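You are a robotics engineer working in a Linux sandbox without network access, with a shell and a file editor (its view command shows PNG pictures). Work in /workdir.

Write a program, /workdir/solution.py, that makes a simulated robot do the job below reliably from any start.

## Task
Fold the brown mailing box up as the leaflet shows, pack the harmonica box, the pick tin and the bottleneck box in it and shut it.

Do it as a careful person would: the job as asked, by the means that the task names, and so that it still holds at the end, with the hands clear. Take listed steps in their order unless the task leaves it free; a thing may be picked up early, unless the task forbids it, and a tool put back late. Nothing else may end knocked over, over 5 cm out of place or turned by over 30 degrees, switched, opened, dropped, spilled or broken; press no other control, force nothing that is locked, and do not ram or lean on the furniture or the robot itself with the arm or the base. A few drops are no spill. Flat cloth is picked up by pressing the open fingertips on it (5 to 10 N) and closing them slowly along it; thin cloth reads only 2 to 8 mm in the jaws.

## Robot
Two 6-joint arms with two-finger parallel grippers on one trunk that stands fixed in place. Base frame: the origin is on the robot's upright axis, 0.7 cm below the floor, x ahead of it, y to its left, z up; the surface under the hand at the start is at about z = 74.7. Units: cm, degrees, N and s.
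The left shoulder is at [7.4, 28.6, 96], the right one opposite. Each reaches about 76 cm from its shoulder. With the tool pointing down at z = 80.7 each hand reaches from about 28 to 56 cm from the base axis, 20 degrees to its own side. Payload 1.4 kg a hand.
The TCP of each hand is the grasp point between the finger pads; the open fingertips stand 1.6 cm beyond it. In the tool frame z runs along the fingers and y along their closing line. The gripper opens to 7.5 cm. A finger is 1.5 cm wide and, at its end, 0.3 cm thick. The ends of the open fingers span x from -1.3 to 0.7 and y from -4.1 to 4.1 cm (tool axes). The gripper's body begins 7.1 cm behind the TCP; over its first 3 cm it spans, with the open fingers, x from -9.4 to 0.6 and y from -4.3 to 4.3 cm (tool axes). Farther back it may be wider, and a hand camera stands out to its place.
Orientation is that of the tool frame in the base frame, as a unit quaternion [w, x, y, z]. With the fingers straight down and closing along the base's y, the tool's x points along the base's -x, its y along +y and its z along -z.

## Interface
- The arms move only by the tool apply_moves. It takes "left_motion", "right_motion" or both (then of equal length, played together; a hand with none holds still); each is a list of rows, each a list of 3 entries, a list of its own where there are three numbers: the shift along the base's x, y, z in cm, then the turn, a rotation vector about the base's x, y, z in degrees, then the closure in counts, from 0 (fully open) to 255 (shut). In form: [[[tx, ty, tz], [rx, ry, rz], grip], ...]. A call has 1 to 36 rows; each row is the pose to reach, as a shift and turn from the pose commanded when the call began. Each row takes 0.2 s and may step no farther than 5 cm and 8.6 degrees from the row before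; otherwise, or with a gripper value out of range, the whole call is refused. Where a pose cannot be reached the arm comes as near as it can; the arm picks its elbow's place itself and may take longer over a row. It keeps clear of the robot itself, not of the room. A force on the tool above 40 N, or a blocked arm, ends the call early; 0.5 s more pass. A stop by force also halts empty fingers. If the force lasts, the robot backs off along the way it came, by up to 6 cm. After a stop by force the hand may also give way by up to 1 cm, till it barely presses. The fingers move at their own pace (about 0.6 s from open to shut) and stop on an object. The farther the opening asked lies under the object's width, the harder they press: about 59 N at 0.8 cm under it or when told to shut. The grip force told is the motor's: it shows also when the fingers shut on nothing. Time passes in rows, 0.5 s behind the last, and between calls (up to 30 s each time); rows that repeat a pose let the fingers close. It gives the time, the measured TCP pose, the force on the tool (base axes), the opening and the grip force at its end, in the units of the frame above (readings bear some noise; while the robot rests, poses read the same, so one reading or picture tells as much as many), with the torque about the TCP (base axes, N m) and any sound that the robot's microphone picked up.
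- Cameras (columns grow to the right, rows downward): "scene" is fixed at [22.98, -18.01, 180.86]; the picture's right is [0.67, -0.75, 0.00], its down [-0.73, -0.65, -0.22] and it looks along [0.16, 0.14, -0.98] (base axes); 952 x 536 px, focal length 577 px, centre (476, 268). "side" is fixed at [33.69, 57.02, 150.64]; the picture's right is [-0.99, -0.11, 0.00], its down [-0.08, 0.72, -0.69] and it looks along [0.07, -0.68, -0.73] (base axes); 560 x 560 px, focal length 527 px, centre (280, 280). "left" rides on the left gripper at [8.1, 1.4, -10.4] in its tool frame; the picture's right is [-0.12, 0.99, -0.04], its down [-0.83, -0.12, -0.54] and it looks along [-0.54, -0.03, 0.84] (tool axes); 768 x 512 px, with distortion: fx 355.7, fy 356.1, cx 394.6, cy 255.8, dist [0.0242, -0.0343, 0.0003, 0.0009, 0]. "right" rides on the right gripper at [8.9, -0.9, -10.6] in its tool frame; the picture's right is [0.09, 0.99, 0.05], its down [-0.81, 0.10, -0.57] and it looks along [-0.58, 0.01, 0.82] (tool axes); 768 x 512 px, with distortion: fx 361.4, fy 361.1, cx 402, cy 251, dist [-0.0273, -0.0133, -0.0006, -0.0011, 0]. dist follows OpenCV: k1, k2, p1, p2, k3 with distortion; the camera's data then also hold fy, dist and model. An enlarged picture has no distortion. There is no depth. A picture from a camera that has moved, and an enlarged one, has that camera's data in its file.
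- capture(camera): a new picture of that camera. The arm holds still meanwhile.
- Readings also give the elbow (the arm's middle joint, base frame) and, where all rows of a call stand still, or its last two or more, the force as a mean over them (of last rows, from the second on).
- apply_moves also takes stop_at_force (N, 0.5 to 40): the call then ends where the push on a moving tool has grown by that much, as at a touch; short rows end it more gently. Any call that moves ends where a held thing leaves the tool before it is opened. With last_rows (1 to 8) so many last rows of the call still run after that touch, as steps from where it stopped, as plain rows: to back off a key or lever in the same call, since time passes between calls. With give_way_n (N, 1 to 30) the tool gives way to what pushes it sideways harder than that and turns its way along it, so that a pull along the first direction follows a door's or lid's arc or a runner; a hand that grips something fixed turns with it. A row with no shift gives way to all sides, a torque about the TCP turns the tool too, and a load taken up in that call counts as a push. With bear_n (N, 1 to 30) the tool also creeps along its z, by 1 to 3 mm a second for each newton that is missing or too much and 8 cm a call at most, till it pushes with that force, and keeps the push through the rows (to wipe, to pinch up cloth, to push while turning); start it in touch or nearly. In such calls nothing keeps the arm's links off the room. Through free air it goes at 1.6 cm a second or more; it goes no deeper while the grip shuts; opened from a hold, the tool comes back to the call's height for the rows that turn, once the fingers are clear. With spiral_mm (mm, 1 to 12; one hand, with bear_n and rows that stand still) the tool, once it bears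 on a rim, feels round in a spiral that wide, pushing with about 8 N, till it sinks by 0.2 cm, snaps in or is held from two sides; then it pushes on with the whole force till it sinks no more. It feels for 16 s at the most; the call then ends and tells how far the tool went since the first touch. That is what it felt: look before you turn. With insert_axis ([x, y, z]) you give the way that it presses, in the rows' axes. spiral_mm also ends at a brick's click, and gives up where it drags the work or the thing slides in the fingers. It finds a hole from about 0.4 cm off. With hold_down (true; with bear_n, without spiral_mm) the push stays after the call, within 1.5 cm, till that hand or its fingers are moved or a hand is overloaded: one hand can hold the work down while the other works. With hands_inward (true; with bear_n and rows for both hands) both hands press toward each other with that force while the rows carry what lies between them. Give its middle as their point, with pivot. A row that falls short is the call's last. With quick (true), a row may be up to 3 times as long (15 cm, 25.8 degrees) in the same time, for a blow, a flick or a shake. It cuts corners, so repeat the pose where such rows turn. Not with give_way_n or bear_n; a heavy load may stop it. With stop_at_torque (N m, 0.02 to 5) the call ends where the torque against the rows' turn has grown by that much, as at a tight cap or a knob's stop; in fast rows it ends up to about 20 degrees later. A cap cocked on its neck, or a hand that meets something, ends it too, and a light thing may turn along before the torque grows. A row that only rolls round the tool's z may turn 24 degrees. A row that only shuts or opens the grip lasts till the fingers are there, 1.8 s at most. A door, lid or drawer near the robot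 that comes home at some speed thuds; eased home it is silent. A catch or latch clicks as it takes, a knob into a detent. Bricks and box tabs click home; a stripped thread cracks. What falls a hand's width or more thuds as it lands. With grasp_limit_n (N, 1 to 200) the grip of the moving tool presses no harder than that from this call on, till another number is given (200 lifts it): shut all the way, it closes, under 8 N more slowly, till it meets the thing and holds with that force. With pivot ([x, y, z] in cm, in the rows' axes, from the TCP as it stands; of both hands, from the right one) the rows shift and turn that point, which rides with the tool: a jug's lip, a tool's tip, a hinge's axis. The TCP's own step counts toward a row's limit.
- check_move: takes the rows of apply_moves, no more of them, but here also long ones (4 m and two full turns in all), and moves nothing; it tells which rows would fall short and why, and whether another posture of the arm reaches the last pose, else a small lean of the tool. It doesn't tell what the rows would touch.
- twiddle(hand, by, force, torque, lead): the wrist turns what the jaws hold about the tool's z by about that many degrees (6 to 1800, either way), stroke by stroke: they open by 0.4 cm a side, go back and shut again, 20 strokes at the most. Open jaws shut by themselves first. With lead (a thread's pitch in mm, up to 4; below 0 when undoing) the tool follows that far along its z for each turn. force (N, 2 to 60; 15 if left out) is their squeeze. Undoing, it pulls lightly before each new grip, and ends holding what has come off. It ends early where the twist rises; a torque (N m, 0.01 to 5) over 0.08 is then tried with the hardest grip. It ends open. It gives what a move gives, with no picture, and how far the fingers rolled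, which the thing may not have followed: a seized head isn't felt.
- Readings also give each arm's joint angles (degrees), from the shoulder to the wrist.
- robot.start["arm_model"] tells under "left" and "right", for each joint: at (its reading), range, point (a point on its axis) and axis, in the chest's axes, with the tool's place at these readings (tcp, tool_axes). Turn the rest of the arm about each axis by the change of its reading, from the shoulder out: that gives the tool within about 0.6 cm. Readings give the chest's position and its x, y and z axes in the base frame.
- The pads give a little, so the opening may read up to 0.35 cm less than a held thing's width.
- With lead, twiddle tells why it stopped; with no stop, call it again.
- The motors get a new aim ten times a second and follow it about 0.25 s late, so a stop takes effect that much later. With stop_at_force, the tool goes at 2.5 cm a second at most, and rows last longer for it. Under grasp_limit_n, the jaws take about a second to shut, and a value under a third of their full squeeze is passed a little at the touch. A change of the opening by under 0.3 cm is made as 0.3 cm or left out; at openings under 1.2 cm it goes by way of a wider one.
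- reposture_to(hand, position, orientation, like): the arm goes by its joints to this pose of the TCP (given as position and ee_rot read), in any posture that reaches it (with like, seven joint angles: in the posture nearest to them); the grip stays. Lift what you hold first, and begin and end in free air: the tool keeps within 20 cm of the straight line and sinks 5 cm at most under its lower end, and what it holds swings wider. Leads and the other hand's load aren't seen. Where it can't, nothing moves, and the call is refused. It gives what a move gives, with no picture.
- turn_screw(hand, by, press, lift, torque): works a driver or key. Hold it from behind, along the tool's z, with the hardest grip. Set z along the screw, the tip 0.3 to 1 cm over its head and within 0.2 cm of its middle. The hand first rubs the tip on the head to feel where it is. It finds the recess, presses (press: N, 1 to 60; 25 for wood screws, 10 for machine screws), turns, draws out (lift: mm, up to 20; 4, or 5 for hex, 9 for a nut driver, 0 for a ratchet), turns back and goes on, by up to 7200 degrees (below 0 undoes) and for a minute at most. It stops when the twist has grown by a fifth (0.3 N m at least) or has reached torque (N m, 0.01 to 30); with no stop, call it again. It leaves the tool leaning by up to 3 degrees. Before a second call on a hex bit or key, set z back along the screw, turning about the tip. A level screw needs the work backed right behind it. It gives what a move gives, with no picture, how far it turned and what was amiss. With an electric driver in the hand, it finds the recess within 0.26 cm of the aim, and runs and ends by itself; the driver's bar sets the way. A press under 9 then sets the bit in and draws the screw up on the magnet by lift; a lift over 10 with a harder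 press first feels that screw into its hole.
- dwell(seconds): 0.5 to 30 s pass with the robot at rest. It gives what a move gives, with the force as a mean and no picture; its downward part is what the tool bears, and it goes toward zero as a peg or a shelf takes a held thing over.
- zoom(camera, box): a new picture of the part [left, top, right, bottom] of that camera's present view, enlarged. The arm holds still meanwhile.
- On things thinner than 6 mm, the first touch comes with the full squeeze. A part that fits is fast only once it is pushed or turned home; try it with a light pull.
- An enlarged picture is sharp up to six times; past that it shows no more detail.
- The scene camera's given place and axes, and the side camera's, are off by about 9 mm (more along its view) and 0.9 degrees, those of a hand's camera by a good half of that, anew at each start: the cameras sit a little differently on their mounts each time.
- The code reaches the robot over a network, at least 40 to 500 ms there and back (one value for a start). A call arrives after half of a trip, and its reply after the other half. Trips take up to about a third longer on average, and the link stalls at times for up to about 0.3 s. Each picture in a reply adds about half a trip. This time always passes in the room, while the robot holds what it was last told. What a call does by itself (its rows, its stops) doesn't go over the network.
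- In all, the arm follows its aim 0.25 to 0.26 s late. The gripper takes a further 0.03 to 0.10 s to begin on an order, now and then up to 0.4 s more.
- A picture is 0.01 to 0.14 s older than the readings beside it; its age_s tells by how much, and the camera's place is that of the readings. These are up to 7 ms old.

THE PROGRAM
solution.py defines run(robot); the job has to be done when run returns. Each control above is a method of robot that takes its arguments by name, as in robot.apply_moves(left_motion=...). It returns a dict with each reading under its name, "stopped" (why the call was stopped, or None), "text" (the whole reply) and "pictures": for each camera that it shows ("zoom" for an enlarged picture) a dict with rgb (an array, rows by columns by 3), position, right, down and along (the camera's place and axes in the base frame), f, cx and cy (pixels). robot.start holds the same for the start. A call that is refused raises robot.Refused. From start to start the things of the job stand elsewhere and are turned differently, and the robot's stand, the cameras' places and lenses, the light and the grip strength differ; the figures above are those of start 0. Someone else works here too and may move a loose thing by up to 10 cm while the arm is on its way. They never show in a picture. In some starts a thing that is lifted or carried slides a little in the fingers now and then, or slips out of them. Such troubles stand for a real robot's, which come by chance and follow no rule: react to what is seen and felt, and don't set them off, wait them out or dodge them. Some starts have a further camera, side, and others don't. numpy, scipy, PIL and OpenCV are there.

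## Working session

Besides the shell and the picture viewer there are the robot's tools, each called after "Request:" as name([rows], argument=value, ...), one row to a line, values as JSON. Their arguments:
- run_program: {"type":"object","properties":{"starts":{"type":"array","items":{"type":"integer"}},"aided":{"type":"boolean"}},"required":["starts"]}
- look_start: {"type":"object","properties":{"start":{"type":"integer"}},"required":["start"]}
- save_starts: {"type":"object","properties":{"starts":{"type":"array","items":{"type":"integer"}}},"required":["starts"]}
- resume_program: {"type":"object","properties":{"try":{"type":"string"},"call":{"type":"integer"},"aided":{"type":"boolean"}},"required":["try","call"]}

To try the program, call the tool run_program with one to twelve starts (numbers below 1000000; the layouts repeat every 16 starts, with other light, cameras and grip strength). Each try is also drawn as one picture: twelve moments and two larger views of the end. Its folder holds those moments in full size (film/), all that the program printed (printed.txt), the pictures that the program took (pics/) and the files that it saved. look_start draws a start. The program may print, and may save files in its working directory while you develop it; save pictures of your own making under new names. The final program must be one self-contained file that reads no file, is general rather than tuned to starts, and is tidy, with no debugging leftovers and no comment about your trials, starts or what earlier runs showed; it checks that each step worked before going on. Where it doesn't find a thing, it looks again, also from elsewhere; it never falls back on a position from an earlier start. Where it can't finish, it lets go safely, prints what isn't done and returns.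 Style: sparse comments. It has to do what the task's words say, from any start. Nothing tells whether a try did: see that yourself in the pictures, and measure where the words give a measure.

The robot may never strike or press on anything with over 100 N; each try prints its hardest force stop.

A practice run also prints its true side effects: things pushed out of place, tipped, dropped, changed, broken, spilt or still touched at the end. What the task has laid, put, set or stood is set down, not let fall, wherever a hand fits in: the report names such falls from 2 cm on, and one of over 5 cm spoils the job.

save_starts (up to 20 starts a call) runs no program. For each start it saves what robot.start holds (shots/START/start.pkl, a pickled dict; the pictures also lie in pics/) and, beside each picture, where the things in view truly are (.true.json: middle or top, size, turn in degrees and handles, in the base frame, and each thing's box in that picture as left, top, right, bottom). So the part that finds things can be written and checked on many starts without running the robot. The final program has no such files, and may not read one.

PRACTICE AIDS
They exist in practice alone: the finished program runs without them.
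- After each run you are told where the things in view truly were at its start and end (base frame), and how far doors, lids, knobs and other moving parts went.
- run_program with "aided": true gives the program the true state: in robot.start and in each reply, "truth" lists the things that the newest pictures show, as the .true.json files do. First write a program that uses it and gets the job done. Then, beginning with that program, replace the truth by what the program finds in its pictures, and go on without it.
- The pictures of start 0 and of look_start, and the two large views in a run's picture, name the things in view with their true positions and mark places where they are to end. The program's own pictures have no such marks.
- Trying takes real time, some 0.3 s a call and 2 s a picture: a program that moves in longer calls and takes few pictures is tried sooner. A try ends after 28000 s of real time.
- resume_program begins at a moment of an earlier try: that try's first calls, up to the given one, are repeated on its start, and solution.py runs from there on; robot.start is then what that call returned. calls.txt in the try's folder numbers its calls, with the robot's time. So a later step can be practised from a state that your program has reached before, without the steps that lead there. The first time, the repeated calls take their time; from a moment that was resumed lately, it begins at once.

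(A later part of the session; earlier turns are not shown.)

View /workdir/tmp/v.png

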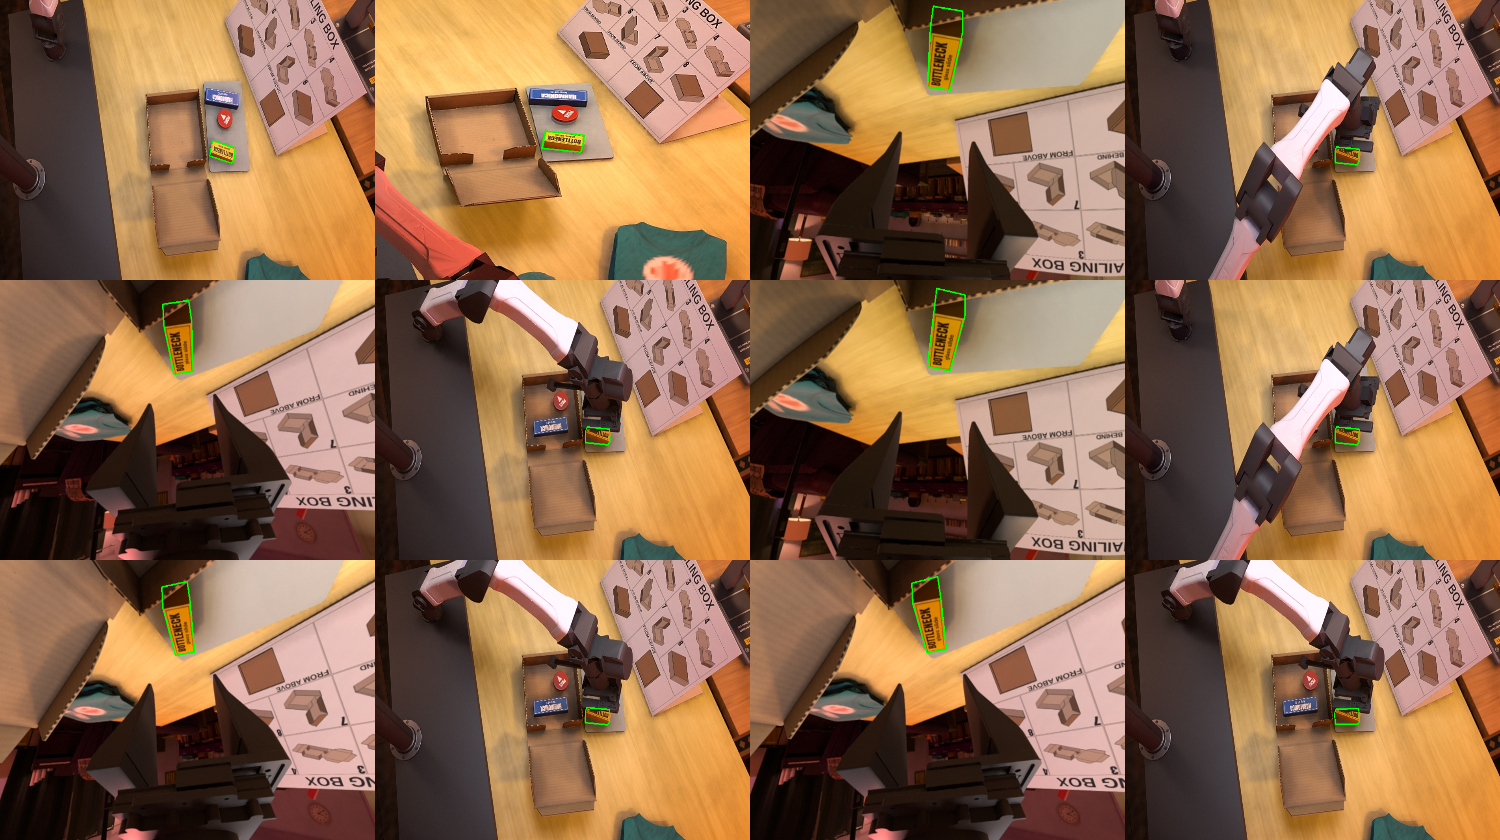

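```bash
cd /workdir && wc -l src/*.py && cat ed.py && cat src/plan.py
```

```text
   190 src/arm.py
   123 src/base.py
   100 src/belief.py
   128 src/devlib.py
   139 src/devrig.py
   262 src/find.py
   519 src/job.py
   164 src/model.py
   324 src/pack.py
   263 src/plan.py
   170 src/rig.py
   126 src/view.py
  2508 total
import re
def sub(f,a,b):
    f='/workdir/'+(f if '.' in f else 'src/'+f+'.py'); s=open(f).read(); assert s.count(a)==1,(f,a,s.count(a)); open(f,'w').write(s.replace(a,b))
def method(f,text,after=None):
    """replace (or add) the def that text begins with"""
    f='/workdir/'+(f if '.' in f else 'src/'+f+'.py'); s=open(f).read(); text=text.strip('\n')+'\n'
    ind,name=re.match(r'( *)((?:def|class) \w+)\b',text).groups()
    def span(name):
        m=re.search(r'^%s%s\b'%(ind,name),s,re.M)
        if not m: return None
        e=re.compile(r'\n+(?= {0,%d}\S)|\n*\Z'%len(ind)).search(s,m.end())
        return m.start(),e.start()+1
    sp=span(name)
    if sp: s=s[:sp[0]]+text+s[sp[1]:]
    else:
        k=span('(?:def|class) '+after)[1] if after else len(s)
        s=s[:k]+('\n' if ind else '\n\n')+text+s[k:]
    open(f,'w').write(s)
def drop(f,name,ind='    '):
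    f='/workdir/'+(f if '.' in f else 'src/'+f+'.py'); s=open(f).read()
    m=re.search(r'\n+%s(def|class) %s\b'%(ind,name),s); e=re.compile(r'\n+(?= {0,%d}\S)|\n*\Z'%len(ind)).search(s,m.end())
    open(f,'w').write(s[:m.start()]+s[e.start():])


# ---------------------------------------------------------------- planning

TIP_BALLS, FINGER_BALLS = 12, 52
HOLD = force(-12 * EZ)
FAIR = 0.25
Option = collections.namedtuple('Option', 'score cost stroke arm grip hold')
Stage = collections.namedtuple('Stage', 'T opening angles floor press', defaults=({}, np.eye(4), 0))


def lean(degrees):
    return turned(-EX, degrees)


def spot(out, up, inward=0.0):
    """A hand's frame beside a crease, with the jaws across it and leaning `inward`."""
    return shifted(0, out, -up) @ lean(inward)


def on_flap(angle, radius):
    """The frame of a hand that holds a flap by its faces, `radius` from the crease."""
    return lean(angle - 90) @ shifted(z=-radius)


def grips(places, tilts, cost):
    """Ways to set the hand in a frame: along its x, tilted about the closing line, either way round."""
    ways = list(itertools.product(places, tilts, (0, 180)))
    return (np.array([shifted(x) @ turned(EY, tilt) @ turned(EZ, flip) for x, tilt, flip in ways]),
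            np.array([cost(x, tilt) for x, tilt, _ in ways]))


def pokes():
    """Ways to point shut fingers at a spot from above."""
    tilts = [(0, 0)] + list(itertools.product((20, 38), range(0, 360, 45)))
    Rs = np.array([rot(EZ, way) @ rot(EX, tilt) @ rot(EZ, roll) @ DOWN for tilt, way in tilts for roll in range(0, 360, 45)])
    return pose(R=Rs)


def gap(balls, others):
    (P, r), (Q, s) = balls, others
    Q, s = Q.reshape(-1, 3), np.broadcast_to(s, Q.shape[:-1]).ravel()
    return ((cdist(P.reshape(-1, 3), Q) - s).min(1).reshape(P.shape[:-1]) - r).min(-1)


def hand_at(arm, T, opening):
    balls = hand_balls(opening, arm.camera)
    return moved(T, balls[:, :3]), balls[:, 3]


def nearest(distances, held):
    """The least of these distances; the fingers may touch what is `held`."""
    for name in distances.keys() & held:
        distances[name][..., :FINGER_BALLS] = np.inf
    return np.min(list(distances.values()), 0)


def room(balls, box, floor=None, held=()):
    """How far balls are from the table and the box. In the blank's frame, if the floor's pose in it is given."""
    P, r = balls
    distances = box.distances(P, floor)
    distances['table'] = P[..., 2] - (box['z'] if floor is None else 0)
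    return (nearest(distances, held) - r)[..., TIP_BALLS if held else 0:].min(-1)


class Stroke:
    """A hand's work on the box: its stages in the frame `base`, the grips to choose from and the panels it touches."""

    def __init__(self, base, stages, ways, held, back_off=4.0, helper=None, only=None):
        self.base, self.stages, (self.grips, self.costs) = base, stages, ways
        self.held, self.back_off, self.helper, self.only = held, back_off, helper, only
        first = base @ stages[0].T @ self.grips @ shifted(z=-back_off)
        self.poses = np.stack([first] + [stage.floor @ base @ stage.T @ self.grips for stage in stages], 1)
        self.rooms = self.shuns = None

    def room(self, arm, box):
        if self.rooms is None:
            self.rooms = np.min([room(hand_at(arm, self.poses[:, i], stage.opening), box.but(stage.angles), stage.floor, self.held)
                                 for i, stage in enumerate(self.stages[:1] + self.stages)], 0)
        return 0.5 + self.rooms


class Planner(Rig):
    """Scores are in cm of clearance, or the like of it; 1 is ample and 0 is none."""

    lid_spread = False

    def clear_of_things(self, balls, held=(), floor=None):
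        """How far balls are from the things on the table; the box's contents go with it if its floor is given a pose."""
        P, r = balls
        inside = P if floor is None else moved(self.box.T @ inv(floor), P)
        distances = {name: prism.distance(inside if name in self.contents else P) for name, prism in self.things.items()}
        return (nearest({**distances, 'far': 0 * P[..., 0] + 30}, held) - r).min(-1)

    def scores(self, arm, stroke, box):
        poses = box.T @ stroke.poses
        scores = np.minimum(arm.ease(poses).min(1), 1)
        if scores.max() <= 0:
            return scores
        limits = [scores, stroke.room(arm, box)]
        for i, stage in enumerate(stroke.stages, 1):
            hand = hand_at(arm, poses[:, i], stage.opening)
            limits += [self.clear_of_things(hand, stroke.held, box.T @ stage.floor) / 1.5]
            if stage.press:
                limits += [arm.ease(Posture(arm.side, poses[:, i]).pushing(force(-stage.press * EZ))),
                           -self.table.beside(hand[0][:, :TIP_BALLS]).max(1) / 2]
        if self.other(arm).holding:
            apart = gap(self.bulk(arm, poses), self.bulk(self.other(arm), self.holder.on(box))).min(1)
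            limits += [np.interp(apart, [1, 1.5, 2.7, 5], [0, FAIR / 2, FAIR, 1])]
        if stroke.shuns is not None:
            limits += [(gap(self.bulk(arm, poses[:, -1]), self.bulk(self.other(arm), stroke.shuns)) - 1) / 4]
        return np.min(limits, 0)

    def bulk(self, arm, T=None):
        return arm.bulk(Posture(arm.side, arm.pose if T is None else T))

    def way_cost(self, arm, T):
        return np.abs(Posture(arm.side, T).q - Posture(arm.side, arm.pose).q).max(-1) / 1000

    def options(self, stroke, box):
        """The best grips for a stroke; where it needs a helper, each with the best hold of the other hand."""
        for arm in [arm for arm in self.arms if not arm.holding and stroke.only in (None, arm)]:
            scores = self.scores(arm, stroke, box)
            costs = stroke.costs + self.way_cost(arm, box.T @ stroke.poses[:, 0])
            best = [i for i in np.argsort(costs - scores) if scores[i] > 0]
            if best and not stroke.helper:
                yield Option(scores[best[0]], costs[best[0]], stroke, arm, stroke.grips[best[0]], None)
            elif best:
                holds, poses, hold_scores, hold_costs = self.holds(self.other(arm), stroke, box)
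                helper, radii = self.bulk(self.other(arm), box.T @ poses)
                for i in best[::len(best) // 20 + 1]:
                    worker = self.bulk(arm, box.T @ stroke.poses[i])[0].reshape(poses.shape[1], -1, len(radii), 3)
                    apart = np.min([gap((helper[:, k], radii), (balls, radii)) for k, balls in enumerate(worker)], 0)
                    both = np.minimum(np.minimum(hold_scores, scores[i]), (apart - 1) / 4)
                    j = np.argmax(both - hold_costs - (both <= 0))
                    yield Option(both[j], hold_costs[j] + costs[i], stroke, arm, stroke.grips[i], holds[j])

    def choose(self, strokes, box):
        options = [option for stroke in strokes for option in self.options(stroke, box) if option.score > 0]
        return max(options, key=lambda o: o.score - o.cost - (o.score < FAIR), default=Option(0, 0, None, None, None, None))

    def holds(self, arm, stroke, box):
        """The ways in which `arm` can steady the box: grips, poses, scores and costs. By default shut fingers press on it."""
        if isinstance(stroke.helper, Stroke):
            ways = stroke.helper
            return ways.grips, ways.poses, self.scores(arm, ways, box), ways.costs + self.way_cost(arm, box.T @ ways.poses[:, 0])
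        states = [box.but(stage.angles) for stage in stroke.stages[::-2]]
        points = block((-5.5, 0, 5.5), (-5.5, 0, 6.5), [0.3])
        for name, ys in (('lid', (17, 24)), ('front', [-12])):
            if name in stroke.helper and all(abs(state[n]) < 4 for state in states for n in lineage(name)):
                points += block((-4.5, 4.5), ys, [0.3])
        poses = np.concatenate(np.array([pose(p) for p in points])[:, None] @ pokes())
        scores = np.minimum(arm.ease(Posture(arm.side, box.T @ poses).pushing(HOLD)), arm.ease(box.T @ poses @ shifted(z=-4)))
        keep = np.argsort(-scores)[:max((scores > 0).sum(), 1)]
        poses, scores = poses[keep], np.minimum(scores[keep], 1)
        for state in states:
            scores = np.minimum(scores, room(hand_at(arm, poses, 0), state, np.eye(4), ['floor']) * 1.5)
        stays = np.abs(box.T @ poses - arm.aim).max((1, 2)) < 1
        stays &= self.way_cost(arm, box.T @ poses) < 0.008
        return poses, poses[:, None], scores, self.way_cost(arm, box.T @ poses) + 0.5 * (1 + poses[:, 2, 2]) + 0.2 * ~stays

    def lid_room(self, T):
        """How far from other things and the robot's shelf the lid would lie, while it is raised and laid on the table."""
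        outline = self.box.but({'tip': 0, 'back': 0, 'lid': 0}).outline()
        P = moved(T, outline[outline[:, 1] > 14.7])
        return np.minimum(self.clear_of_things((P, 0)), P[..., 0].min(-1) - 14) if self.lid_spread else np.inf

    def places(self):
        """The poses that the box can be slid to, each with its way there; those first where both hands reach all round it."""
        box = self.box
        here, step = V(*(box[key] for key in PLACE)), V(2, 3, 10)
        low, high = np.int32((V((25, -22, here[2] - 205), (51, 43, here[2] + 205)) - here) / step)
        cells = np.array(sorted(block(*map(range, np.minimum(low, 0), np.maximum(high, 0) + 1)), key=any))
        goals = here + cells * step
        T = pose(goals * [1, 1, 0] + box['z'] * EZ, from_rotvec(goals * EZ))
        outline = moved(T, box.but({'tip': 0, 'back': box['back'] - box['tip'] / 3}).outline())
        support = self.table.beside(moved(T, np.array(block((-4, 4), (-13, 14), [0]) + [(0, 29, 0)]))).max(1)
        shelf = (outline[..., 0] + 7 * (outline[..., 2] < box['z'] + 2.5)).min(1) - 15
        limits = [self.clear_of_things((outline, 0), floor=T) - 0.3, shelf, 65 - outline[..., 0].max(1), -support]
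        good = (limits[0] > 0.5) & (self.lid_room(T) > 1.3)
        for arm in [arm for arm in self.arms if arm.holding]:
            limits += [arm.ease(T @ arm.holding.held) - 0.1]
            good &= (arm.ease(T @ arm.holding.held @ shifted(z=-5)) > 0) & (arm.ease(T @ inv(box.T) @ arm.holding.on(box)) > FAIR)
        free = np.all([limit > min(limit[0] - 0.1, 0) for limit in limits], 0)
        goals, good, tree = goals[free], (good & (np.min(limits, 0) > 0))[free], KDTree(cells[free])
        lengths, before = dijkstra(tree.sparse_distance_matrix(tree, 1.8, output_type='coo_matrix'), indices=0, return_predecessors=True)
        boxes = [box.but(dict(zip(PLACE, goal))) for goal in goals]
        for i in np.argsort(lengths):
            boxes[i].way = boxes[before[i]].way + [boxes[i]] if before[i] >= 0 else []
        off = np.column_stack([goals[:, 0] - 40, goals[:, 1] + 5 * cosd(goals[:, 2]), wrap(goals[:, 2], 180) / 4])
        return [boxes[i] for i in np.argsort(norm(off, axis=1) + 1.2 * lengths) if good[i] and lengths[i] < np.inf]

    def place_for(self, rate, score):
        """A place for the box that rates well, or None if none beats this score."""
        best = None
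        for rank, box in enumerate(self.places()):
            there = rate(box)
            if there > score + 0.05:
                best, score = box, there
            if best and score > max(0.75 - rank / 400, 0.5):
                break
        return best

    def route(self, arm, goal, opening, load=None):
        """Poses on a clear way to `goal`, or None. `load` is what the hand holds, as balls in its frame."""
        def blend(at):
            return np.maximum(1 - np.abs(at[:, None] - np.arange(4)), 0)
        ends, box, rng = np.array([arm.aim, goal]), self.box, np.random.default_rng(0)
        q = Posture(arm.side, ends).q
        shares = np.r_[np.linspace(0, 1, 8, False), np.linspace(1, 2, 26, False), np.linspace(2, 3, 9)]
        seeds = Posture(arm.side, np.array([[shifted(z=max(box['z'] + height - T[2, 3], 0)) @ T for T in ends]
                                            for height in (0, 7, 12, 18, 26, 34)])).q
        for scatter, count, slack in ((0, 1, 0.1), (10, 6, 0.3), (25, 12, 0.4), (10, 8, 0.5), (20, 12, 0.7), (6, 8, 1.0)):
            vias = np.concatenate([seeds + (k > 0) * scatter * rng.normal(size=seeds.shape) * V(1, 0.5, 0.5, 1, 1, 2)
                                   for k in range(count)])
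            knots = np.array([[q[0], *pair, q[1]]
                              for pair in np.clip(vias, [-140, -60, 48, -77, -75, -108], [140, 100, 160, 77, 75, 108])])
            T = hand_pose(arm.side, blend(shares) @ knots)
            hand, bulk = hand_at(arm, T, max(opening, arm.opening)), self.bulk(arm, T)
            parts = [hand, (bulk[0][..., 4:, :], bulk[1][4:])] + ([(moved(T, load[0]), load[1])] if load else [])
            clear = np.min([np.minimum(room(part, box), self.clear_of_things(part)) for part in parts]
                           + [6 * arm.ease(T), gap(bulk, self.bulk(self.other(arm))) - 1.5], 0)
            turn = np.degrees(norm(np.diff(T[..., :3, :3], axis=1), axis=(2, 3)) / 1.414)
            rows = np.cumsum(np.maximum(norm(np.diff(T[..., :3, 3], axis=1), axis=2) / 3.8, turn / 7.2), 1)
            rows = np.pad(rows, ((0, 0), (1, 0)))
            needed = np.minimum(np.minimum(clear[:, :1] + 0.5 * rows, clear[:, -1:] + 0.5 * (rows[:, -1:] - rows)) - 0.4, 2.0)
            short = np.maximum(needed - clear, 0).max(1)
            ranks = np.argsort(rows[:, -1] + 40 * short)
            i, seeds = ranks[0], knots[ranks[:6], 1:3] if scatter else seeds
            if short[i] < slack:
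                return [*hand_pose(arm.side, blend(np.interp(steps(0, rows[i, -1], 1), rows[i], shares)[1:-1]) @ knots[i]), goal]
        return None

    def travel(self, arm, goal, opening=None, load=None):
        opening = arm.wanted_opening if opening is None else opening
        self.let_up(arm)
        way = self.route(arm, goal, opening, load)
        if way is None or gap(self.bulk(arm, goal), self.bulk(self.other(arm))) < 2:
            self.park(self.other(arm))
            way = self.route(arm, goal, opening, load)
        if way is None or not self.move(arm, [(T, opening) for T in way], step=4.4, turn=8):
            raise Mishap('the %s hand found no clear way' % arm.name)
        self.regain(arm)

    def park(self, arm):
        if arm.holding:
            return
        self.let_up(arm)
        goal = pose((17, 54 * arm.side, 99), rot(EZ, 50 * arm.side) @ DOWN)
        if norm(goal - arm.aim) > 1:
            self.move(arm, [(T,) for T in self.route(arm, goal, arm.opening) or [arm.aim]], step=4.4, turn=8)

    def let_up(self, arm):
        """Takes a hand off the blank that it has been steadying."""
        if arm.push.any():
            self.move(arm, [(None, None, NO_PUSH), (arm.aim @ shifted(z=-4),)])

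    def steady(self, arm, hold):
        T = self.box.T @ hold
        if not (arm.push.any() and self.way_cost(arm, T) < 0.008 and norm(T - arm.aim) < 2):
            self.travel(arm, T @ shifted(z=-4), 0)
            if not self.move(arm, [(T @ shifted(z=-1),), (T,), (None, None, HOLD)], step=1.5):
                raise Mishap('the %s hand was stopped' % arm.name)
```

```bash
cd /workdir && cat src/job.py
```

```text
# ---------------------------------------------------------------- folding

WALL, LID = PANELS['front'].reach, PANELS['lid'].reach
PRESS = 26
BROKEN, RAISED, TIPPED = 7, 38, 48
CATCHES = ((0, -3, 19, 5), (3, -4, 24, 7), (0, -5, 17, 5), (-3, -2, 28, 9))


def kept(angle):
    """The angle that a crease springs back to."""
    return 0.59 * angle


def flap_of(name, tilt, best=0):
    """A flap's length and the ways to set a hand across its crease."""
    span = 6 if 'side' in name else 4
    return PANELS[name].reach, grips(steps(-span, span, 2), np.linspace(-tilt, tilt, 5),
                                     lambda x, t: abs(x - best) / (20 if best else 50) + 8 * abs(t) / tilt ** 2)


def ear_grips(crease):
    up = np.sign(crease[2, 0])
    return grips([0.85 * up], up * np.arange(-135, -44, 15), lambda x, t: abs(abs(t) - 90) / 150)


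def closing(angle, length=LID):
    """A finger behind the lid when that stands at this angle from the table. Past upright the other one backs the box."""
    back = min(angle - np.interp(angle, [20, 60], [0, 10]), 90)
    tilt, opening = np.interp(angle, [20, 100], [-45, -35]), np.interp(angle, [100, 120], [0, 7.4])
    bite = (np.interp(angle, [50, 100, 125], [2, 5.5, 8.6]) if angle < 125
            else length + np.interp(angle, [150, 157], [5, 5.8]) / cosd(angle))
    along = max(angle, 104 + tilt)
    out, up = WALL * heading(back) + length * heading(angle) - bite * heading(along) + 0.2 * heading(angle - 90)
    return Stage(spot(out, up, tilt) @ shifted(y=opening / 2), opening, {'back': back, 'lid': angle - back})


def righting(back, lid):
    """A finger low on a lid that has sprung open, so that it rights the back wall and hardly bends the lid."""
    out, up = WALL * heading(back) + 2.2 * heading(back + lid - 5)
    return Stage(spot(out, up, -35) @ shifted(y=3.7), 7.4, {'back': back, 'lid': lid})


def tucking(angle, flap, tilt=-30):
    """The jaws round the lid's front edge, one fingertip on the flap and one on the lid, seen from the front crease."""
    out, up = V(-18.3, WALL + HALF_CARD) + LID * heading(180 - angle) + 2.7 * heading(183 - angle - flap)
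    return Stage(spot(out, up, tilt) @ shifted(y=-2.2), 4.4, {'back': 90, 'lid': angle - 90, 'flap': flap})


FRONT_PANELS = lineage('inner') + ['front ear+', 'front ear-']
ROLLED = {**dict.fromkeys(lineage('front ear+') + lineage('front ear-'), 89), 'front': 90, 'top': 80, 'inner': 100}
SPRUNG = [roughly({'front': front, 'top': top, 'inner': inner, 'side+': sides, 'side-': sides})
          for front, sides in ((56, 78), (88, 66)) for top, inner in ((8, 5), (52, 8), (48, 65))]
SHUT = dict(back=88, lid=94, flap=85)
AJAR = [roughly(dict(zip(SHUT, angles)), doubt) for *angles, doubt in
        ((86, 81, 88, 2), (87, 86, 42, 2), (84, 67, 48, 6), (56, 55, 52, 6), (54, 38, 56, 6))]
MIDDLE_GRIPS = grips((-1.5, 0, 1.5), range(-40, 41, 10), lambda x, t: abs(x) / 20 + abs(t) / 100)
FRONT_GRIP, PRESSED = spot(-0.33, 1.8), Stage(spot(-0.33, 1), 1, ROLLED, press=22)
WALL_GRIP, WALL_STOP = spot(-0.33, 3.4), spot(0.2, 3.8, -40)
ON_LID = spot(-0.3, 6.1, 10) @ shifted(y=-2.2)


class Work:
    """A hand set for a stroke."""

    def __init__(self, rig, stroke, arm, grip):
        self.rig, self.stroke, self.arm, self.grip = rig, stroke, arm, grip
        self.helper = self.held = None

    @property
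    def base(self):
        return self.rig.box.T @ self.stroke.base

    def at(self, T):
        return self.base @ T @ self.grip

    @property
    def before(self):
        return self.at(self.stroke.stages[0].T) @ shifted(z=-self.stroke.back_off)

    @property
    def now(self):
        return inv(self.base) @ self.arm.pose @ inv(self.grip)

    @property
    def height(self):
        return -self.now[2, 3]

    def on(self, box):
        """Where a hand that holds the box is when the box lies so."""
        return box.frames()['floor'] @ self.held

    def push(self, out, up, lever=(0, 0, 0)):
        R = self.base[:3, :3]
        return force(R @ V(0, out, -up), R @ lever)

    def arrive(self):
        self.rig.travel(self.arm, self.before, self.stroke.stages[0].opening)

    def follow(self, path, **options):
        if not self.rig.move(self.arm, path, **options):
            raise Mishap('the %s hand was stopped' % self.arm.name)
        if self.rig.holder and self.rig.holder.arm.empty:
            raise Mishap('the box has slipped')

    def move(self, path, **options):
        self.follow([(None if w[0] is None else self.at(w[0]), *w[1:]) for w in path], **options)

    def go(self, T=None, opening=None, push=None, **options):
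        self.move([(T, opening, push)], **options)

    def leave(self, opening):
        self.go(None, opening, NO_PUSH)
        self.rig.go(self.arm, self.arm.aim @ shifted(z=-self.stroke.back_off), step=2)


class Folder(Finder):
    misses = 0

    def begin(self, *strokes, rate=None):
        """Slides the box to where one of these strokes can be made, if need be, and sets a hand for it."""
        first_hold, rate = self.holder, rate or (lambda box: self.choose(strokes, box).score)
        for _ in range(4 * bool(self.walls())):
            score = rate(self.box) * (self.lid_room(self.box.T) > 0.3)
            goal = score < FAIR and self.place_for(rate, score)
            if goal:
                self.carry(goal.way)
            elif score < FAIR / 2 and first_hold and self.holder is first_hold:
                self.change_hold(strokes[0])
            else:
                break
        rate(self.box)
        return self.set_hands(self.choose(strokes, self.box))

    def set_hands(self, option):
        """Brings a hand before its stroke, and the other to the box if the stroke needs that."""
        _, _, stroke, arm, grip, hold = option
        if arm is None:
            raise Mishap('no hand reaches')
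        work, planned = Work(self, stroke, arm, grip), self.box.T
        work.arrive()
        if isinstance(stroke.helper, Stroke):
            work.helper = Work(self, stroke.helper, self.other(arm), hold)
            work.helper.arrive()
            self.look([work.helper.arm.name])
        elif not stroke.helper:
            self.park(self.other(arm))
        if not self.look([arm.name]):
            self.review(arm)
            if not self.look([arm.name]):
                self.belief.distrust(arm)
                self.look([arm.name])
        if norm(between(planned, self.box.T) / [4, 4, 4, 1, 1, 1]) > 2:
            raise Mishap('the box has moved')
        if hold is not None and not work.helper:
            self.steady(self.other(arm), hold)
        self.home_in(arm, work.before)
        return work

    def break_crease(self, name):
        """One fingertip pins the blank while the other catches the flap's edge, and the hand rolls over the first."""
        def rolled(angle, width):
            return spot(reach - width, 0.3, angle) @ shifted(y=width / 2 - angle / 120)

        def pinning(lever, inward, angle=0):
            return work.push(-inward, -PRESS, -lever * lean(angle)[:3, 1])
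        along, tilt, squeeze, inward = CATCHES[self.misses % len(CATCHES)]
        reach, ways = flap_of(name, 15, along)
        astride = Stage(spot(reach / 2 - 0.4, HALF_CARD, tilt), reach + 2.2, press=PRESS)
        work = self.begin(Stroke(self.box.crease(name), [astride, Stage(rolled(32, 6), 6, {name: 38}, press=PRESS)],
                                 ways, [name], 1.6))
        self.expect({name: 16})
        work.move([(astride.T,), (None, None, pinning(0.3, 0))], step=0.8)
        work.move([(None, reach + 2.2 - 2.4 * u, pinning(2.5 * u, inward * u)) for u in steps(0.2, 1, 0.16)],
                  rest=1, grasp_limit_n=squeeze)
        width = work.arm.opening
        here = shifted(*(work.now - rolled(0, width))[:2, 3])
        work.move([(here @ rolled(a, width), reach - 1, pinning(width / 2, inward * (1 - a / 34), a))
                   for a in 34 * steps(0, 1, 0.07) ** 1.5], rest=3)
        work.leave(FULL_OPENING)
        self.review(work.arm)
        self.misses = self.misses + 1 if self.box[name] < BROKEN else 0

    def stand_up(self, name, angle):
        """Shuts the jaws on a slightly raised flap, which stands it up, and leans it on to `angle`."""
        reach, ways = flap_of(name, 30)
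        edge = reach * cosd(self.box[name])
        down = spot(edge + 0.7, 0, -3) @ shifted(y=-3.5)
        work = self.begin(Stroke(self.box.crease(name), [Stage(down, 7, press=8), Stage(on_flap(angle, 2.5), 0.3, {name: angle})],
                                 ways, [name], 3.5))
        self.expect({name: kept(angle) - 6})
        work.move([(down, None, work.push(0, -4)), (spot(edge / 2 - 0.8, 0, -3), edge, work.push(0, -7))], step=1, grasp_limit_n=55)
        path = [(spot(np.interp(w, [0, 2.8, 5], [0.5, 2.4, 1.7]), np.interp(w, [0, 3], [1.6, 0])), w * (w > 1.2))
                for w in steps(edge, 0, 0.45)]
        work.move(path)
        work.go(spot(0, 2.0), 0, work.push(0, -2), rest=4)
        radius = work.height
        path = [(on_flap(a, radius),) for a in steps(90, angle, 7)]
        work.move(path, rest=3)
        work.move(path[::-1])
        edge = reach * cosd(kept(angle))
        work.go(spot(edge / 2, radius), edge + 2.5)
        work.leave(edge + 2.5)
        self.review(work.arm, 1.5)

    def overbend(self, name, angle):
        """One fingertip pins the blank while the other shuts and draws a raised flap far past upright."""
        def bending(a):
            tilt = min((a - start) * 0.8, 34, (187 - a) * 0.8)
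            width = (pin * cosd(tilt) + reach * cosd(a - tilt) + HALF_CARD if a < 90 + tilt
                     else (pin * sind(a) + HALF_CARD * (1 + cosd(a))) / sind(a - tilt))
            return Stage(spot(-pin, HALF_CARD, tilt) @ shifted(y=width / 2), width, {name: a}, press=24)

        def pressing(stage):
            return stage.T, stage.opening, work.push(-3, -stage.press, -stage.T[:3, 1] * stage.opening / 2)
        reach, ways = flap_of(name, 20)
        start = self.box[name]
        pin = min(7.2 - reach * cosd(start), reach + 0.9, 3.6 if name == 'top' else 6)
        down = Stage(spot(reach * cosd(start) + 0.9, HALF_CARD) @ shifted(y=-3.75), FULL_OPENING)
        work = self.begin(Stroke(self.box.crease(name), [down] + [bending(a) for a in steps(start, angle, 40)], ways, [name], 6))
        self.expect({name: kept(angle) - 3})
        work.move([(shifted(z=-0.5) @ down.T,), (spot(3.75 - pin, 0.6),)], step=1.5)
        path = [pressing(bending(a)) for a in steps(start, angle, 8)]
        work.move(path, step=1, rest=5, grasp_limit_n=30)
        self.hold()
        work.move(path[:len(path) // 4:-1], step=1)
        work.go(shifted(y=0.7) @ bending(start + 20).T, FULL_OPENING, NO_PUSH)
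        work.leave(FULL_OPENING)
        self.review(work.arm)

    def walls(self):
        return [name for name in ('side+', 'side-', 'front') if self.box[name] > (80 if name == 'front' else RAISED)]

    def wall_holds(self, floors, bends=None):
        """The strokes that take a wall and go with the floor through these places, which bend creases by `bends`."""
        box, strokes = self.box, []
        for name in self.walls():
            edge, grip = WALL * cosd(box[name]), FRONT_GRIP if name == 'front' else on_flap(88, 1.8)
            stages = [Stage(spot(edge / 2 + grip[1, 3], 1.6), abs(edge) + 3)]
            stages += [Stage(grip, 1 if bends else 4, bend, floor) for floor, bend in zip(floors, bends or itertools.repeat({}))]
            ways = grips((-6.9, -5, -2.6, 0, 2.6, 5, 6.9), range(-54, 55, 9), lambda x, t: abs(t) / 200)
            strokes += [Stroke(box.crease(name), stages, ways, FRONT_PANELS if name == 'front' else [name], 5.5)]
        return strokes

    def take(self, work):
        """The hand takes a wall by its faces and keeps it."""
        work.go(work.stroke.stages[0].T, step=1.5)
        work.go(work.stroke.stages[1].T, 0, grasp_limit_n=55, rest=4)
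        work.held = work.stroke.base @ shifted(z=1.8 - work.height) @ work.stroke.stages[1].T @ work.grip
        work.arm.holding = work
        return work

    def release(self, work):
        work.arm.holding = None
        work.leave(4.5)
        self.review(work.arm, 1.5)

    def rock(self, work, name, first, last):
        """Tips the held box over a crease, which the table then bends."""
        work.follow([(self.box.T @ PANELS[name].bent(-tip) @ work.held, None, force(-min(tip / 4, 4) * EZ))
                     for tip in steps(first, last, 5)], rest=2)

    def carry(self, whole_way):
        """Slides the box through these places, in as many holds as it takes. A tipped box is set upright meanwhile."""
        holder, way, tip = self.holder, whole_way, self.box['tip']
        while not holder:
            option = self.choose(self.wall_holds([inv(self.box.T) @ box.T for box in [self.box] + way[::-3]]), self.box)
            if option.score > FAIR or len(way) < 2:
                break
            way = way[:len(way) * 3 // 4]
        work = holder or self.take(self.set_hands(option))
        self.park(self.other(work.arm))
        if tip > 5:
            self.lay_lid(0)
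        work.held = inv(self.box.T) @ work.arm.aim if holder else work.held
        self.move(work.arm, [(box.T @ work.held,) for box in way], step=1.6, turn=3.5)
        end = work.arm.aim
        self.home_in(work.arm, end, 0.4)
        self.belief.x[[0, 1, 3]] += between(self.box.T, end @ inv(work.held))[[3, 4, 2]]
        if holder:
            self.review(work.arm, 1.5)
        else:
            self.release(work)
        if tip > 5:
            self.lay_lid(TIPPED)
        if len(way) < len(whole_way):
            self.carry(whole_way[len(way):])

    def fold_ear(self, name, angle):
        start, side = self.box[name], PANELS[name].parent
        base = self.box.but({side: 88}).crease(name)
        around = Stage(shifted(z=3.6 * cosd(self.box[side])) @ on_flap(start, 4.3), 4)
        stages = [Stage(on_flap(a, 4.3), 0.3, {name: a, side: 88}) for a in np.linspace(start, angle, 6)]
        work = self.begin(Stroke(base, [around] + stages, ear_grips(base), [name], 4, NAMES))
        self.expect({name: kept(angle)})
        work.go(around.T, step=1.5)
        work.go(None, 0, grasp_limit_n=20)
        work.move([(on_flap(a, 4.3),) for a in steps(start, angle, 7)], rest=5)
        self.hold()
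        work.move([(on_flap(a, 4.3),) for a in steps(angle, kept(angle), 7)])
        work.leave(3)
        self.review(work.arm, 0.3)

    def tipping(self, name):
        tips = (0, 20, 38, 55)
        return self.wall_holds([PANELS[name].bent(-tip) for tip in tips], [{name: tip} for tip in tips])

    def lift_front(self):
        work = self.take(self.begin(*self.tipping('front')))
        self.expect({'front': 25})
        self.rock(work, 'front', 0, 55)
        self.hold()
        self.rock(work, 'front', 55, 0)
        self.release(work)

    def roll_front(self):
        """The back of a finger lifts the front wall and folds the inner wall over the ears; the jaws press it home."""
        def lifting(front):
            slope = front + fold
            tilt, bite = min(slope / 2 - 55, 0), np.interp(slope, [50, 90], [2.0, 1.5])
            out, up = WALL * heading(front) + 5.53 * heading(slope) - bite * heading(max(slope, 104 + tilt))
            return Stage(spot(out + 0.2, up, tilt), 0, {'front': front})

        def rolling(slope):
            out, up = V(-0.3, WALL + 0.1) + np.interp(slope, [125, 180], [3.9, 1.3]) * heading(slope)
            opening = np.interp(slope, [95, 145], [0.6, 3.5])
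            T = spot(out, up, np.interp(slope, [90, 150], [-10, 0])) @ shifted(y=opening / 2)
            return Stage(T, opening, dict(front=90, top=slope - 90))

        def reached():
            _, out, down = (work.now @ shifted(y=-work.arm.opening / 2))[:3, 3]
            return 90 + atand(-0.3 - out, -down - WALL - 0.1)
        fold = self.box['top'] + self.box['inner']
        fold *= fold > 20
        rise = [lifting(a) for a in steps(self.box['front'], 90, 12)]
        start = rise[0]._replace(T=shifted(0, 1.4, -0.8 * (fold > 0)) @ rise[0].T)
        work = self.begin(Stroke(self.box.crease('front'), [start] + rise[1::2] + [rolling(a) for a in steps(100, 180, 25)] + [PRESSED],
                                 MIDDLE_GRIPS, lineage('inner'), 4, ['floor']))
        self.expect(ROLLED, *SPRUNG)
        work.go(start.T)
        work.move([(s.T, 0, work.push(*2 * heading(s.angles['front'] + fold + 90))) for s in rise], step=1.2)
        for newtons in range(5, 14):
            slope = reached()
            if slope < 138:
                work.go(*rolling(slope + 15)[:2], work.push(*newtons * heading(slope + 112)), step=1.2)
        for slope, newtons in ((155, 10), (168, 13), (180, 16)):
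            work.go(*rolling(slope)[:2], work.push(*newtons * heading(168 + 0.6 * slope)), step=1.2)
        for pull in (4, 6, 8, 10):
            if work.now[1, 3] < -1.6:
                work.go(None, None, work.push(pull, -13), rest=2)
        work.go(spot(-0.7, WALL), None, work.push(-3, -12), step=0.4, rest=2)
        self.lock_front(work)

    def press_front(self):
        """Takes hold again of a front wall that is rolled but has not clicked, and stands it up."""
        def astride(front):
            return Stage(on_flap(front, WALL - 1.2) @ shifted(y=-1.3), 3.6, {'front': front})
        rise = [astride(a) for a in steps(self.box['front'], 93, 12)]
        work = self.begin(Stroke(self.box.crease('front'), rise + [PRESSED], MIDDLE_GRIPS, FRONT_PANELS, 4, ['floor']))
        self.expect(ROLLED, *SPRUNG)
        work.move([stage[:2] for stage in rise], step=1)
        self.lock_front(work)

    def lock_front(self, work):
        for _ in range(5):
            if not self.seat_tabs(work) or self.clicks:
                break
        work.leave(2.5)
        if self.clicks:
            self.belief.lock(ROLLED)
            self.outcomes = UNCHANGED
        else:
            self.park(self.other(work.arm))
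            self.overlook(work.arm, self.box.at(0, -9, 5), 0)
        self.review(work.arm, 0.5)

    def seat_tabs(self, work):
        """Wedges the inner wall down, squeezes the double wall, and bears on it with an easing grip till the tabs click.

        Tells whether the jaws are still astride the wall.
        """
        for newtons in (7, 8, 10, 12, 14):
            outer = np.interp(work.height, [4.3, 5], [0.3, 1])
            if work.height > 1.8:
                work.go(spot(outer - 1.4, work.height - 0.1), 2.8, work.push(-1, -4))
                work.go(spot(outer / 2 - 1.4, max(work.height - 1.6, 1.5)), outer + 2.8,
                        work.push(0, -newtons if work.height > 3.8 else -7), step=0.8)
        work.go(spot(-0.33, max(work.height - 1.5, 1.4)), 0, work.push(0, -2), step=0.4, rest=6, grasp_limit_n=55)
        astride = work.arm.opening > 0.55 or work.height > 4
        if 0.55 < work.arm.opening < 1.15 and work.height < 3:
            if work.height < 1.2:
                work.move([(None, 1.6, NO_PUSH), (spot(-0.33, 2),)], rest=1)
                work.go(None, 0, rest=3)
            work.go(spot(-0.33, work.height), 0, work.push(0, -28), rest=3)
            for squeeze in (24, 20, 17, 14):
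                if not self.clicks and work.height > 0.7:
                    work.go(rest=4, grasp_limit_n=squeeze)
            work.go(None, 0, NO_PUSH)
        work.move([(None, 2), (spot(-0.33, max(work.height, 2.5)),)])
        return astride

    def lid_hand(self, box):
        return self.right if cosd(box['yaw']) < 0 else self.left

    def lid_holds(self):
        strokes = self.tipping('back')
        for stroke in strokes:
            stroke.costs = stroke.costs + (stroke.poses[:, -1] @ V(0, 0, -15, 1))[:, 1] / 30
            stroke.only = self.other(self.lid_hand(self.box))
        return strokes

    def take_for_lid(self):
        return self.holder or self.take(self.begin(*self.lid_holds()))

    def change_hold(self, stroke):
        """Takes the box anew, where it suits a stroke on the lid that the present hold can't bring it to."""
        def rate(box):
            arm = self.lid_hand(box)
            scores = self.scores(arm, stroke, was.but({key: box[key] for key in PLACE}))
            for shuns, most in ((box.T @ stroke.poses[scores.argmax()], 1), (None, 1.3 * FAIR)):
                for hold in holds:
                    hold.only, hold.shuns = self.other(arm), shuns
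                score = scores.max() > 0 and min(scores.max(), self.choose(holds, box).score, most)
                if score > FAIR:
                    break
            return score
        was = self.box
        if was['tip'] > 5:
            self.lay_lid(0)
        self.release(self.holder)
        holds = self.lid_holds()
        self.take(self.begin(*holds, rate=rate))
        if was['tip'] > 5:
            self.lay_lid(TIPPED)

    def lift_back(self):
        holder = self.take_for_lid()
        self.expect({'back': 20})
        self.rock(holder, 'back', 0, 55)
        self.hold()
        self.rock(holder, 'back', 55, 0)
        self.review(holder.arm)

    def push_lid(self, pushes, helper=None):
        """Sets a finger behind the lid, ready to push it through these stages."""
        out, up = WALL * (heading(self.box['back']) - heading(pushes[0].angles['back']))
        first = Stage(spot(out + 1.5, up - 0.8) @ pushes[0].T, pushes[0].opening)
        return self.begin(Stroke(self.box.crease('back'), [first] + pushes[1:], MIDDLE_GRIPS, lineage('flap'), 3, helper))

    def raise_back(self):
        self.take_for_lid()
        start, length = self.box['back'] + self.box['lid'], LID + PANELS['flap'].reach
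        work = self.push_lid([closing(a, length) for a in steps(start, 98, 18)])
        self.expect({'back': 38, 'lid': 0})
        work.move([(work.stroke.stages[0].T,)] + [(closing(a, length).T,) for a in steps(start, 98, 5)], step=2)
        self.hold()
        work.move([(closing(a, length).T,) for a in steps(98, 28, 5)], step=2)
        work.leave(0)
        self.review(work.arm)

    def lay_lid(self, tip):
        """Tips the held box back so that the lid lies on the table, or with `tip` 0 sets it upright again."""
        holder, was = self.take_for_lid(), self.box['tip']
        self.park(self.other(holder.arm))
        self.expect({'tip': tip, 'back': tip, 'lid': 0} if tip else {'back': 30, 'lid': 0})
        if not tip:
            self.belief.expect('tip', 0, 0.01)
        self.rock(holder, 'back', was, tip)
        self.review(holder.arm)
        if self.box['tip'] < tip - 9:
            raise Mishap('the box has slid in the jaws')

    def shut(self):
        """One hand lowers the lid, whose wings go in by themselves. The other holds the box, then tucks in the flap."""
        back, lid, flap = self.box['back'], self.box['lid'], min(self.box['flap'], 60)
        if lid < 25:
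            rise, hold = [closing(a) for a in np.linspace(back + lid, 115, 21)], (WALL_GRIP, 2.6)
        else:
            rise, hold = [righting(a, lid) for a in np.linspace(back, 93, 6)], (WALL_STOP, 0)
        low, angle = closing(157), np.clip(back + lid, 160, 166)
        above = tucking(angle - 4, flap)
        holds = [Stage(*hold, stage.angles) for stage in rise[::5]] + [Stage(WALL_STOP, 0, closing(148).angles)]
        holds += [above._replace(T=shifted(z=-2) @ above.T), tucking(169, 99), Stage(ON_LID, 4.4, SHUT)]
        ways = grips((-3, -1.5, 0, 1.5, 3), range(-40, 41, 10), lambda x, t: abs(x) / 20 + abs(t) / 100)
        work = self.push_lid(rise[::5] + [closing(148), low, low, low],
                             Stroke(self.box.crease('front'), holds, ways, FRONT_PANELS + ['flap', 'lid']))
        helper = work.helper
        self.expect(SHUT, *AJAR)
        helper.move([hold, (None, 0, HOLD / 3 * (lid < 25))], step=1.5, rest=3, grasp_limit_n=30)
        work.move([stage[:2] for stage in work.stroke.stages[:1] + rise], step=2)
        if lid < 25:
            helper.move([(None, 0, NO_PUSH), (shifted(y=-0.7) @ WALL_GRIP, 2.4), (WALL_STOP @ shifted(y=-1.2),)])
        work.move([closing(a)[:2] for a in steps(max(115, 93 + lid), 150, 4)])
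        helper.move([(WALL_STOP @ shifted(0, -helper.arm.opening / 2, -2.5),), (spot(6, 6.5, -30), 0)], step=1.5)
        work.move([closing(a)[:2] for a in steps(150, 157, 4)])
        self.home_in(work.arm, work.at(low.T))
        helper.move([(spot(4, 13, -30),), holds[-3][:2]])
        self.home_in(helper.arm, helper.at(holds[-3].T))
        self.tuck(helper, angle, flap)
        work.move([(closing(a).T,) for a in steps(157, 105, 8)])
        work.leave(None)
        self.park(work.arm)
        self.overlook(helper.arm, self.box.at(0, -9, 8), 0)
        self.review(helper.arm, 1.5)

    def tuck(self, work, angle, flap):
        """Bends the flap in and brings the lid down with it. Only if the flap passes the front wall is the lid pressed home."""
        work.go(tucking(angle + 2, flap).T, step=0.7)
        for newtons in (5.3, 6.5, 8):
            work.move([(tucking(angle, flap + u * (102 - flap)).T, None, work.push(-newtons * u, -1))
                       for u in steps(0.2, 1, 0.16)], step=0.7)
            work.move([(tucking(170, 100, tilt).T, None, work.push(-newtons, -4, (0, -2, 1))) for tilt in (-30, -18)], step=0.7, rest=2)
            if work.height < 7:
                work.go(ON_LID, None, work.push(0, -8, -2.2 * EY), turn=5, rest=4)
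                self.hold()
                break
            angle, flap = 165, 85
        work.move([(None, None, NO_PUSH), (spot(4, 12, -30),)], step=1.5)
```

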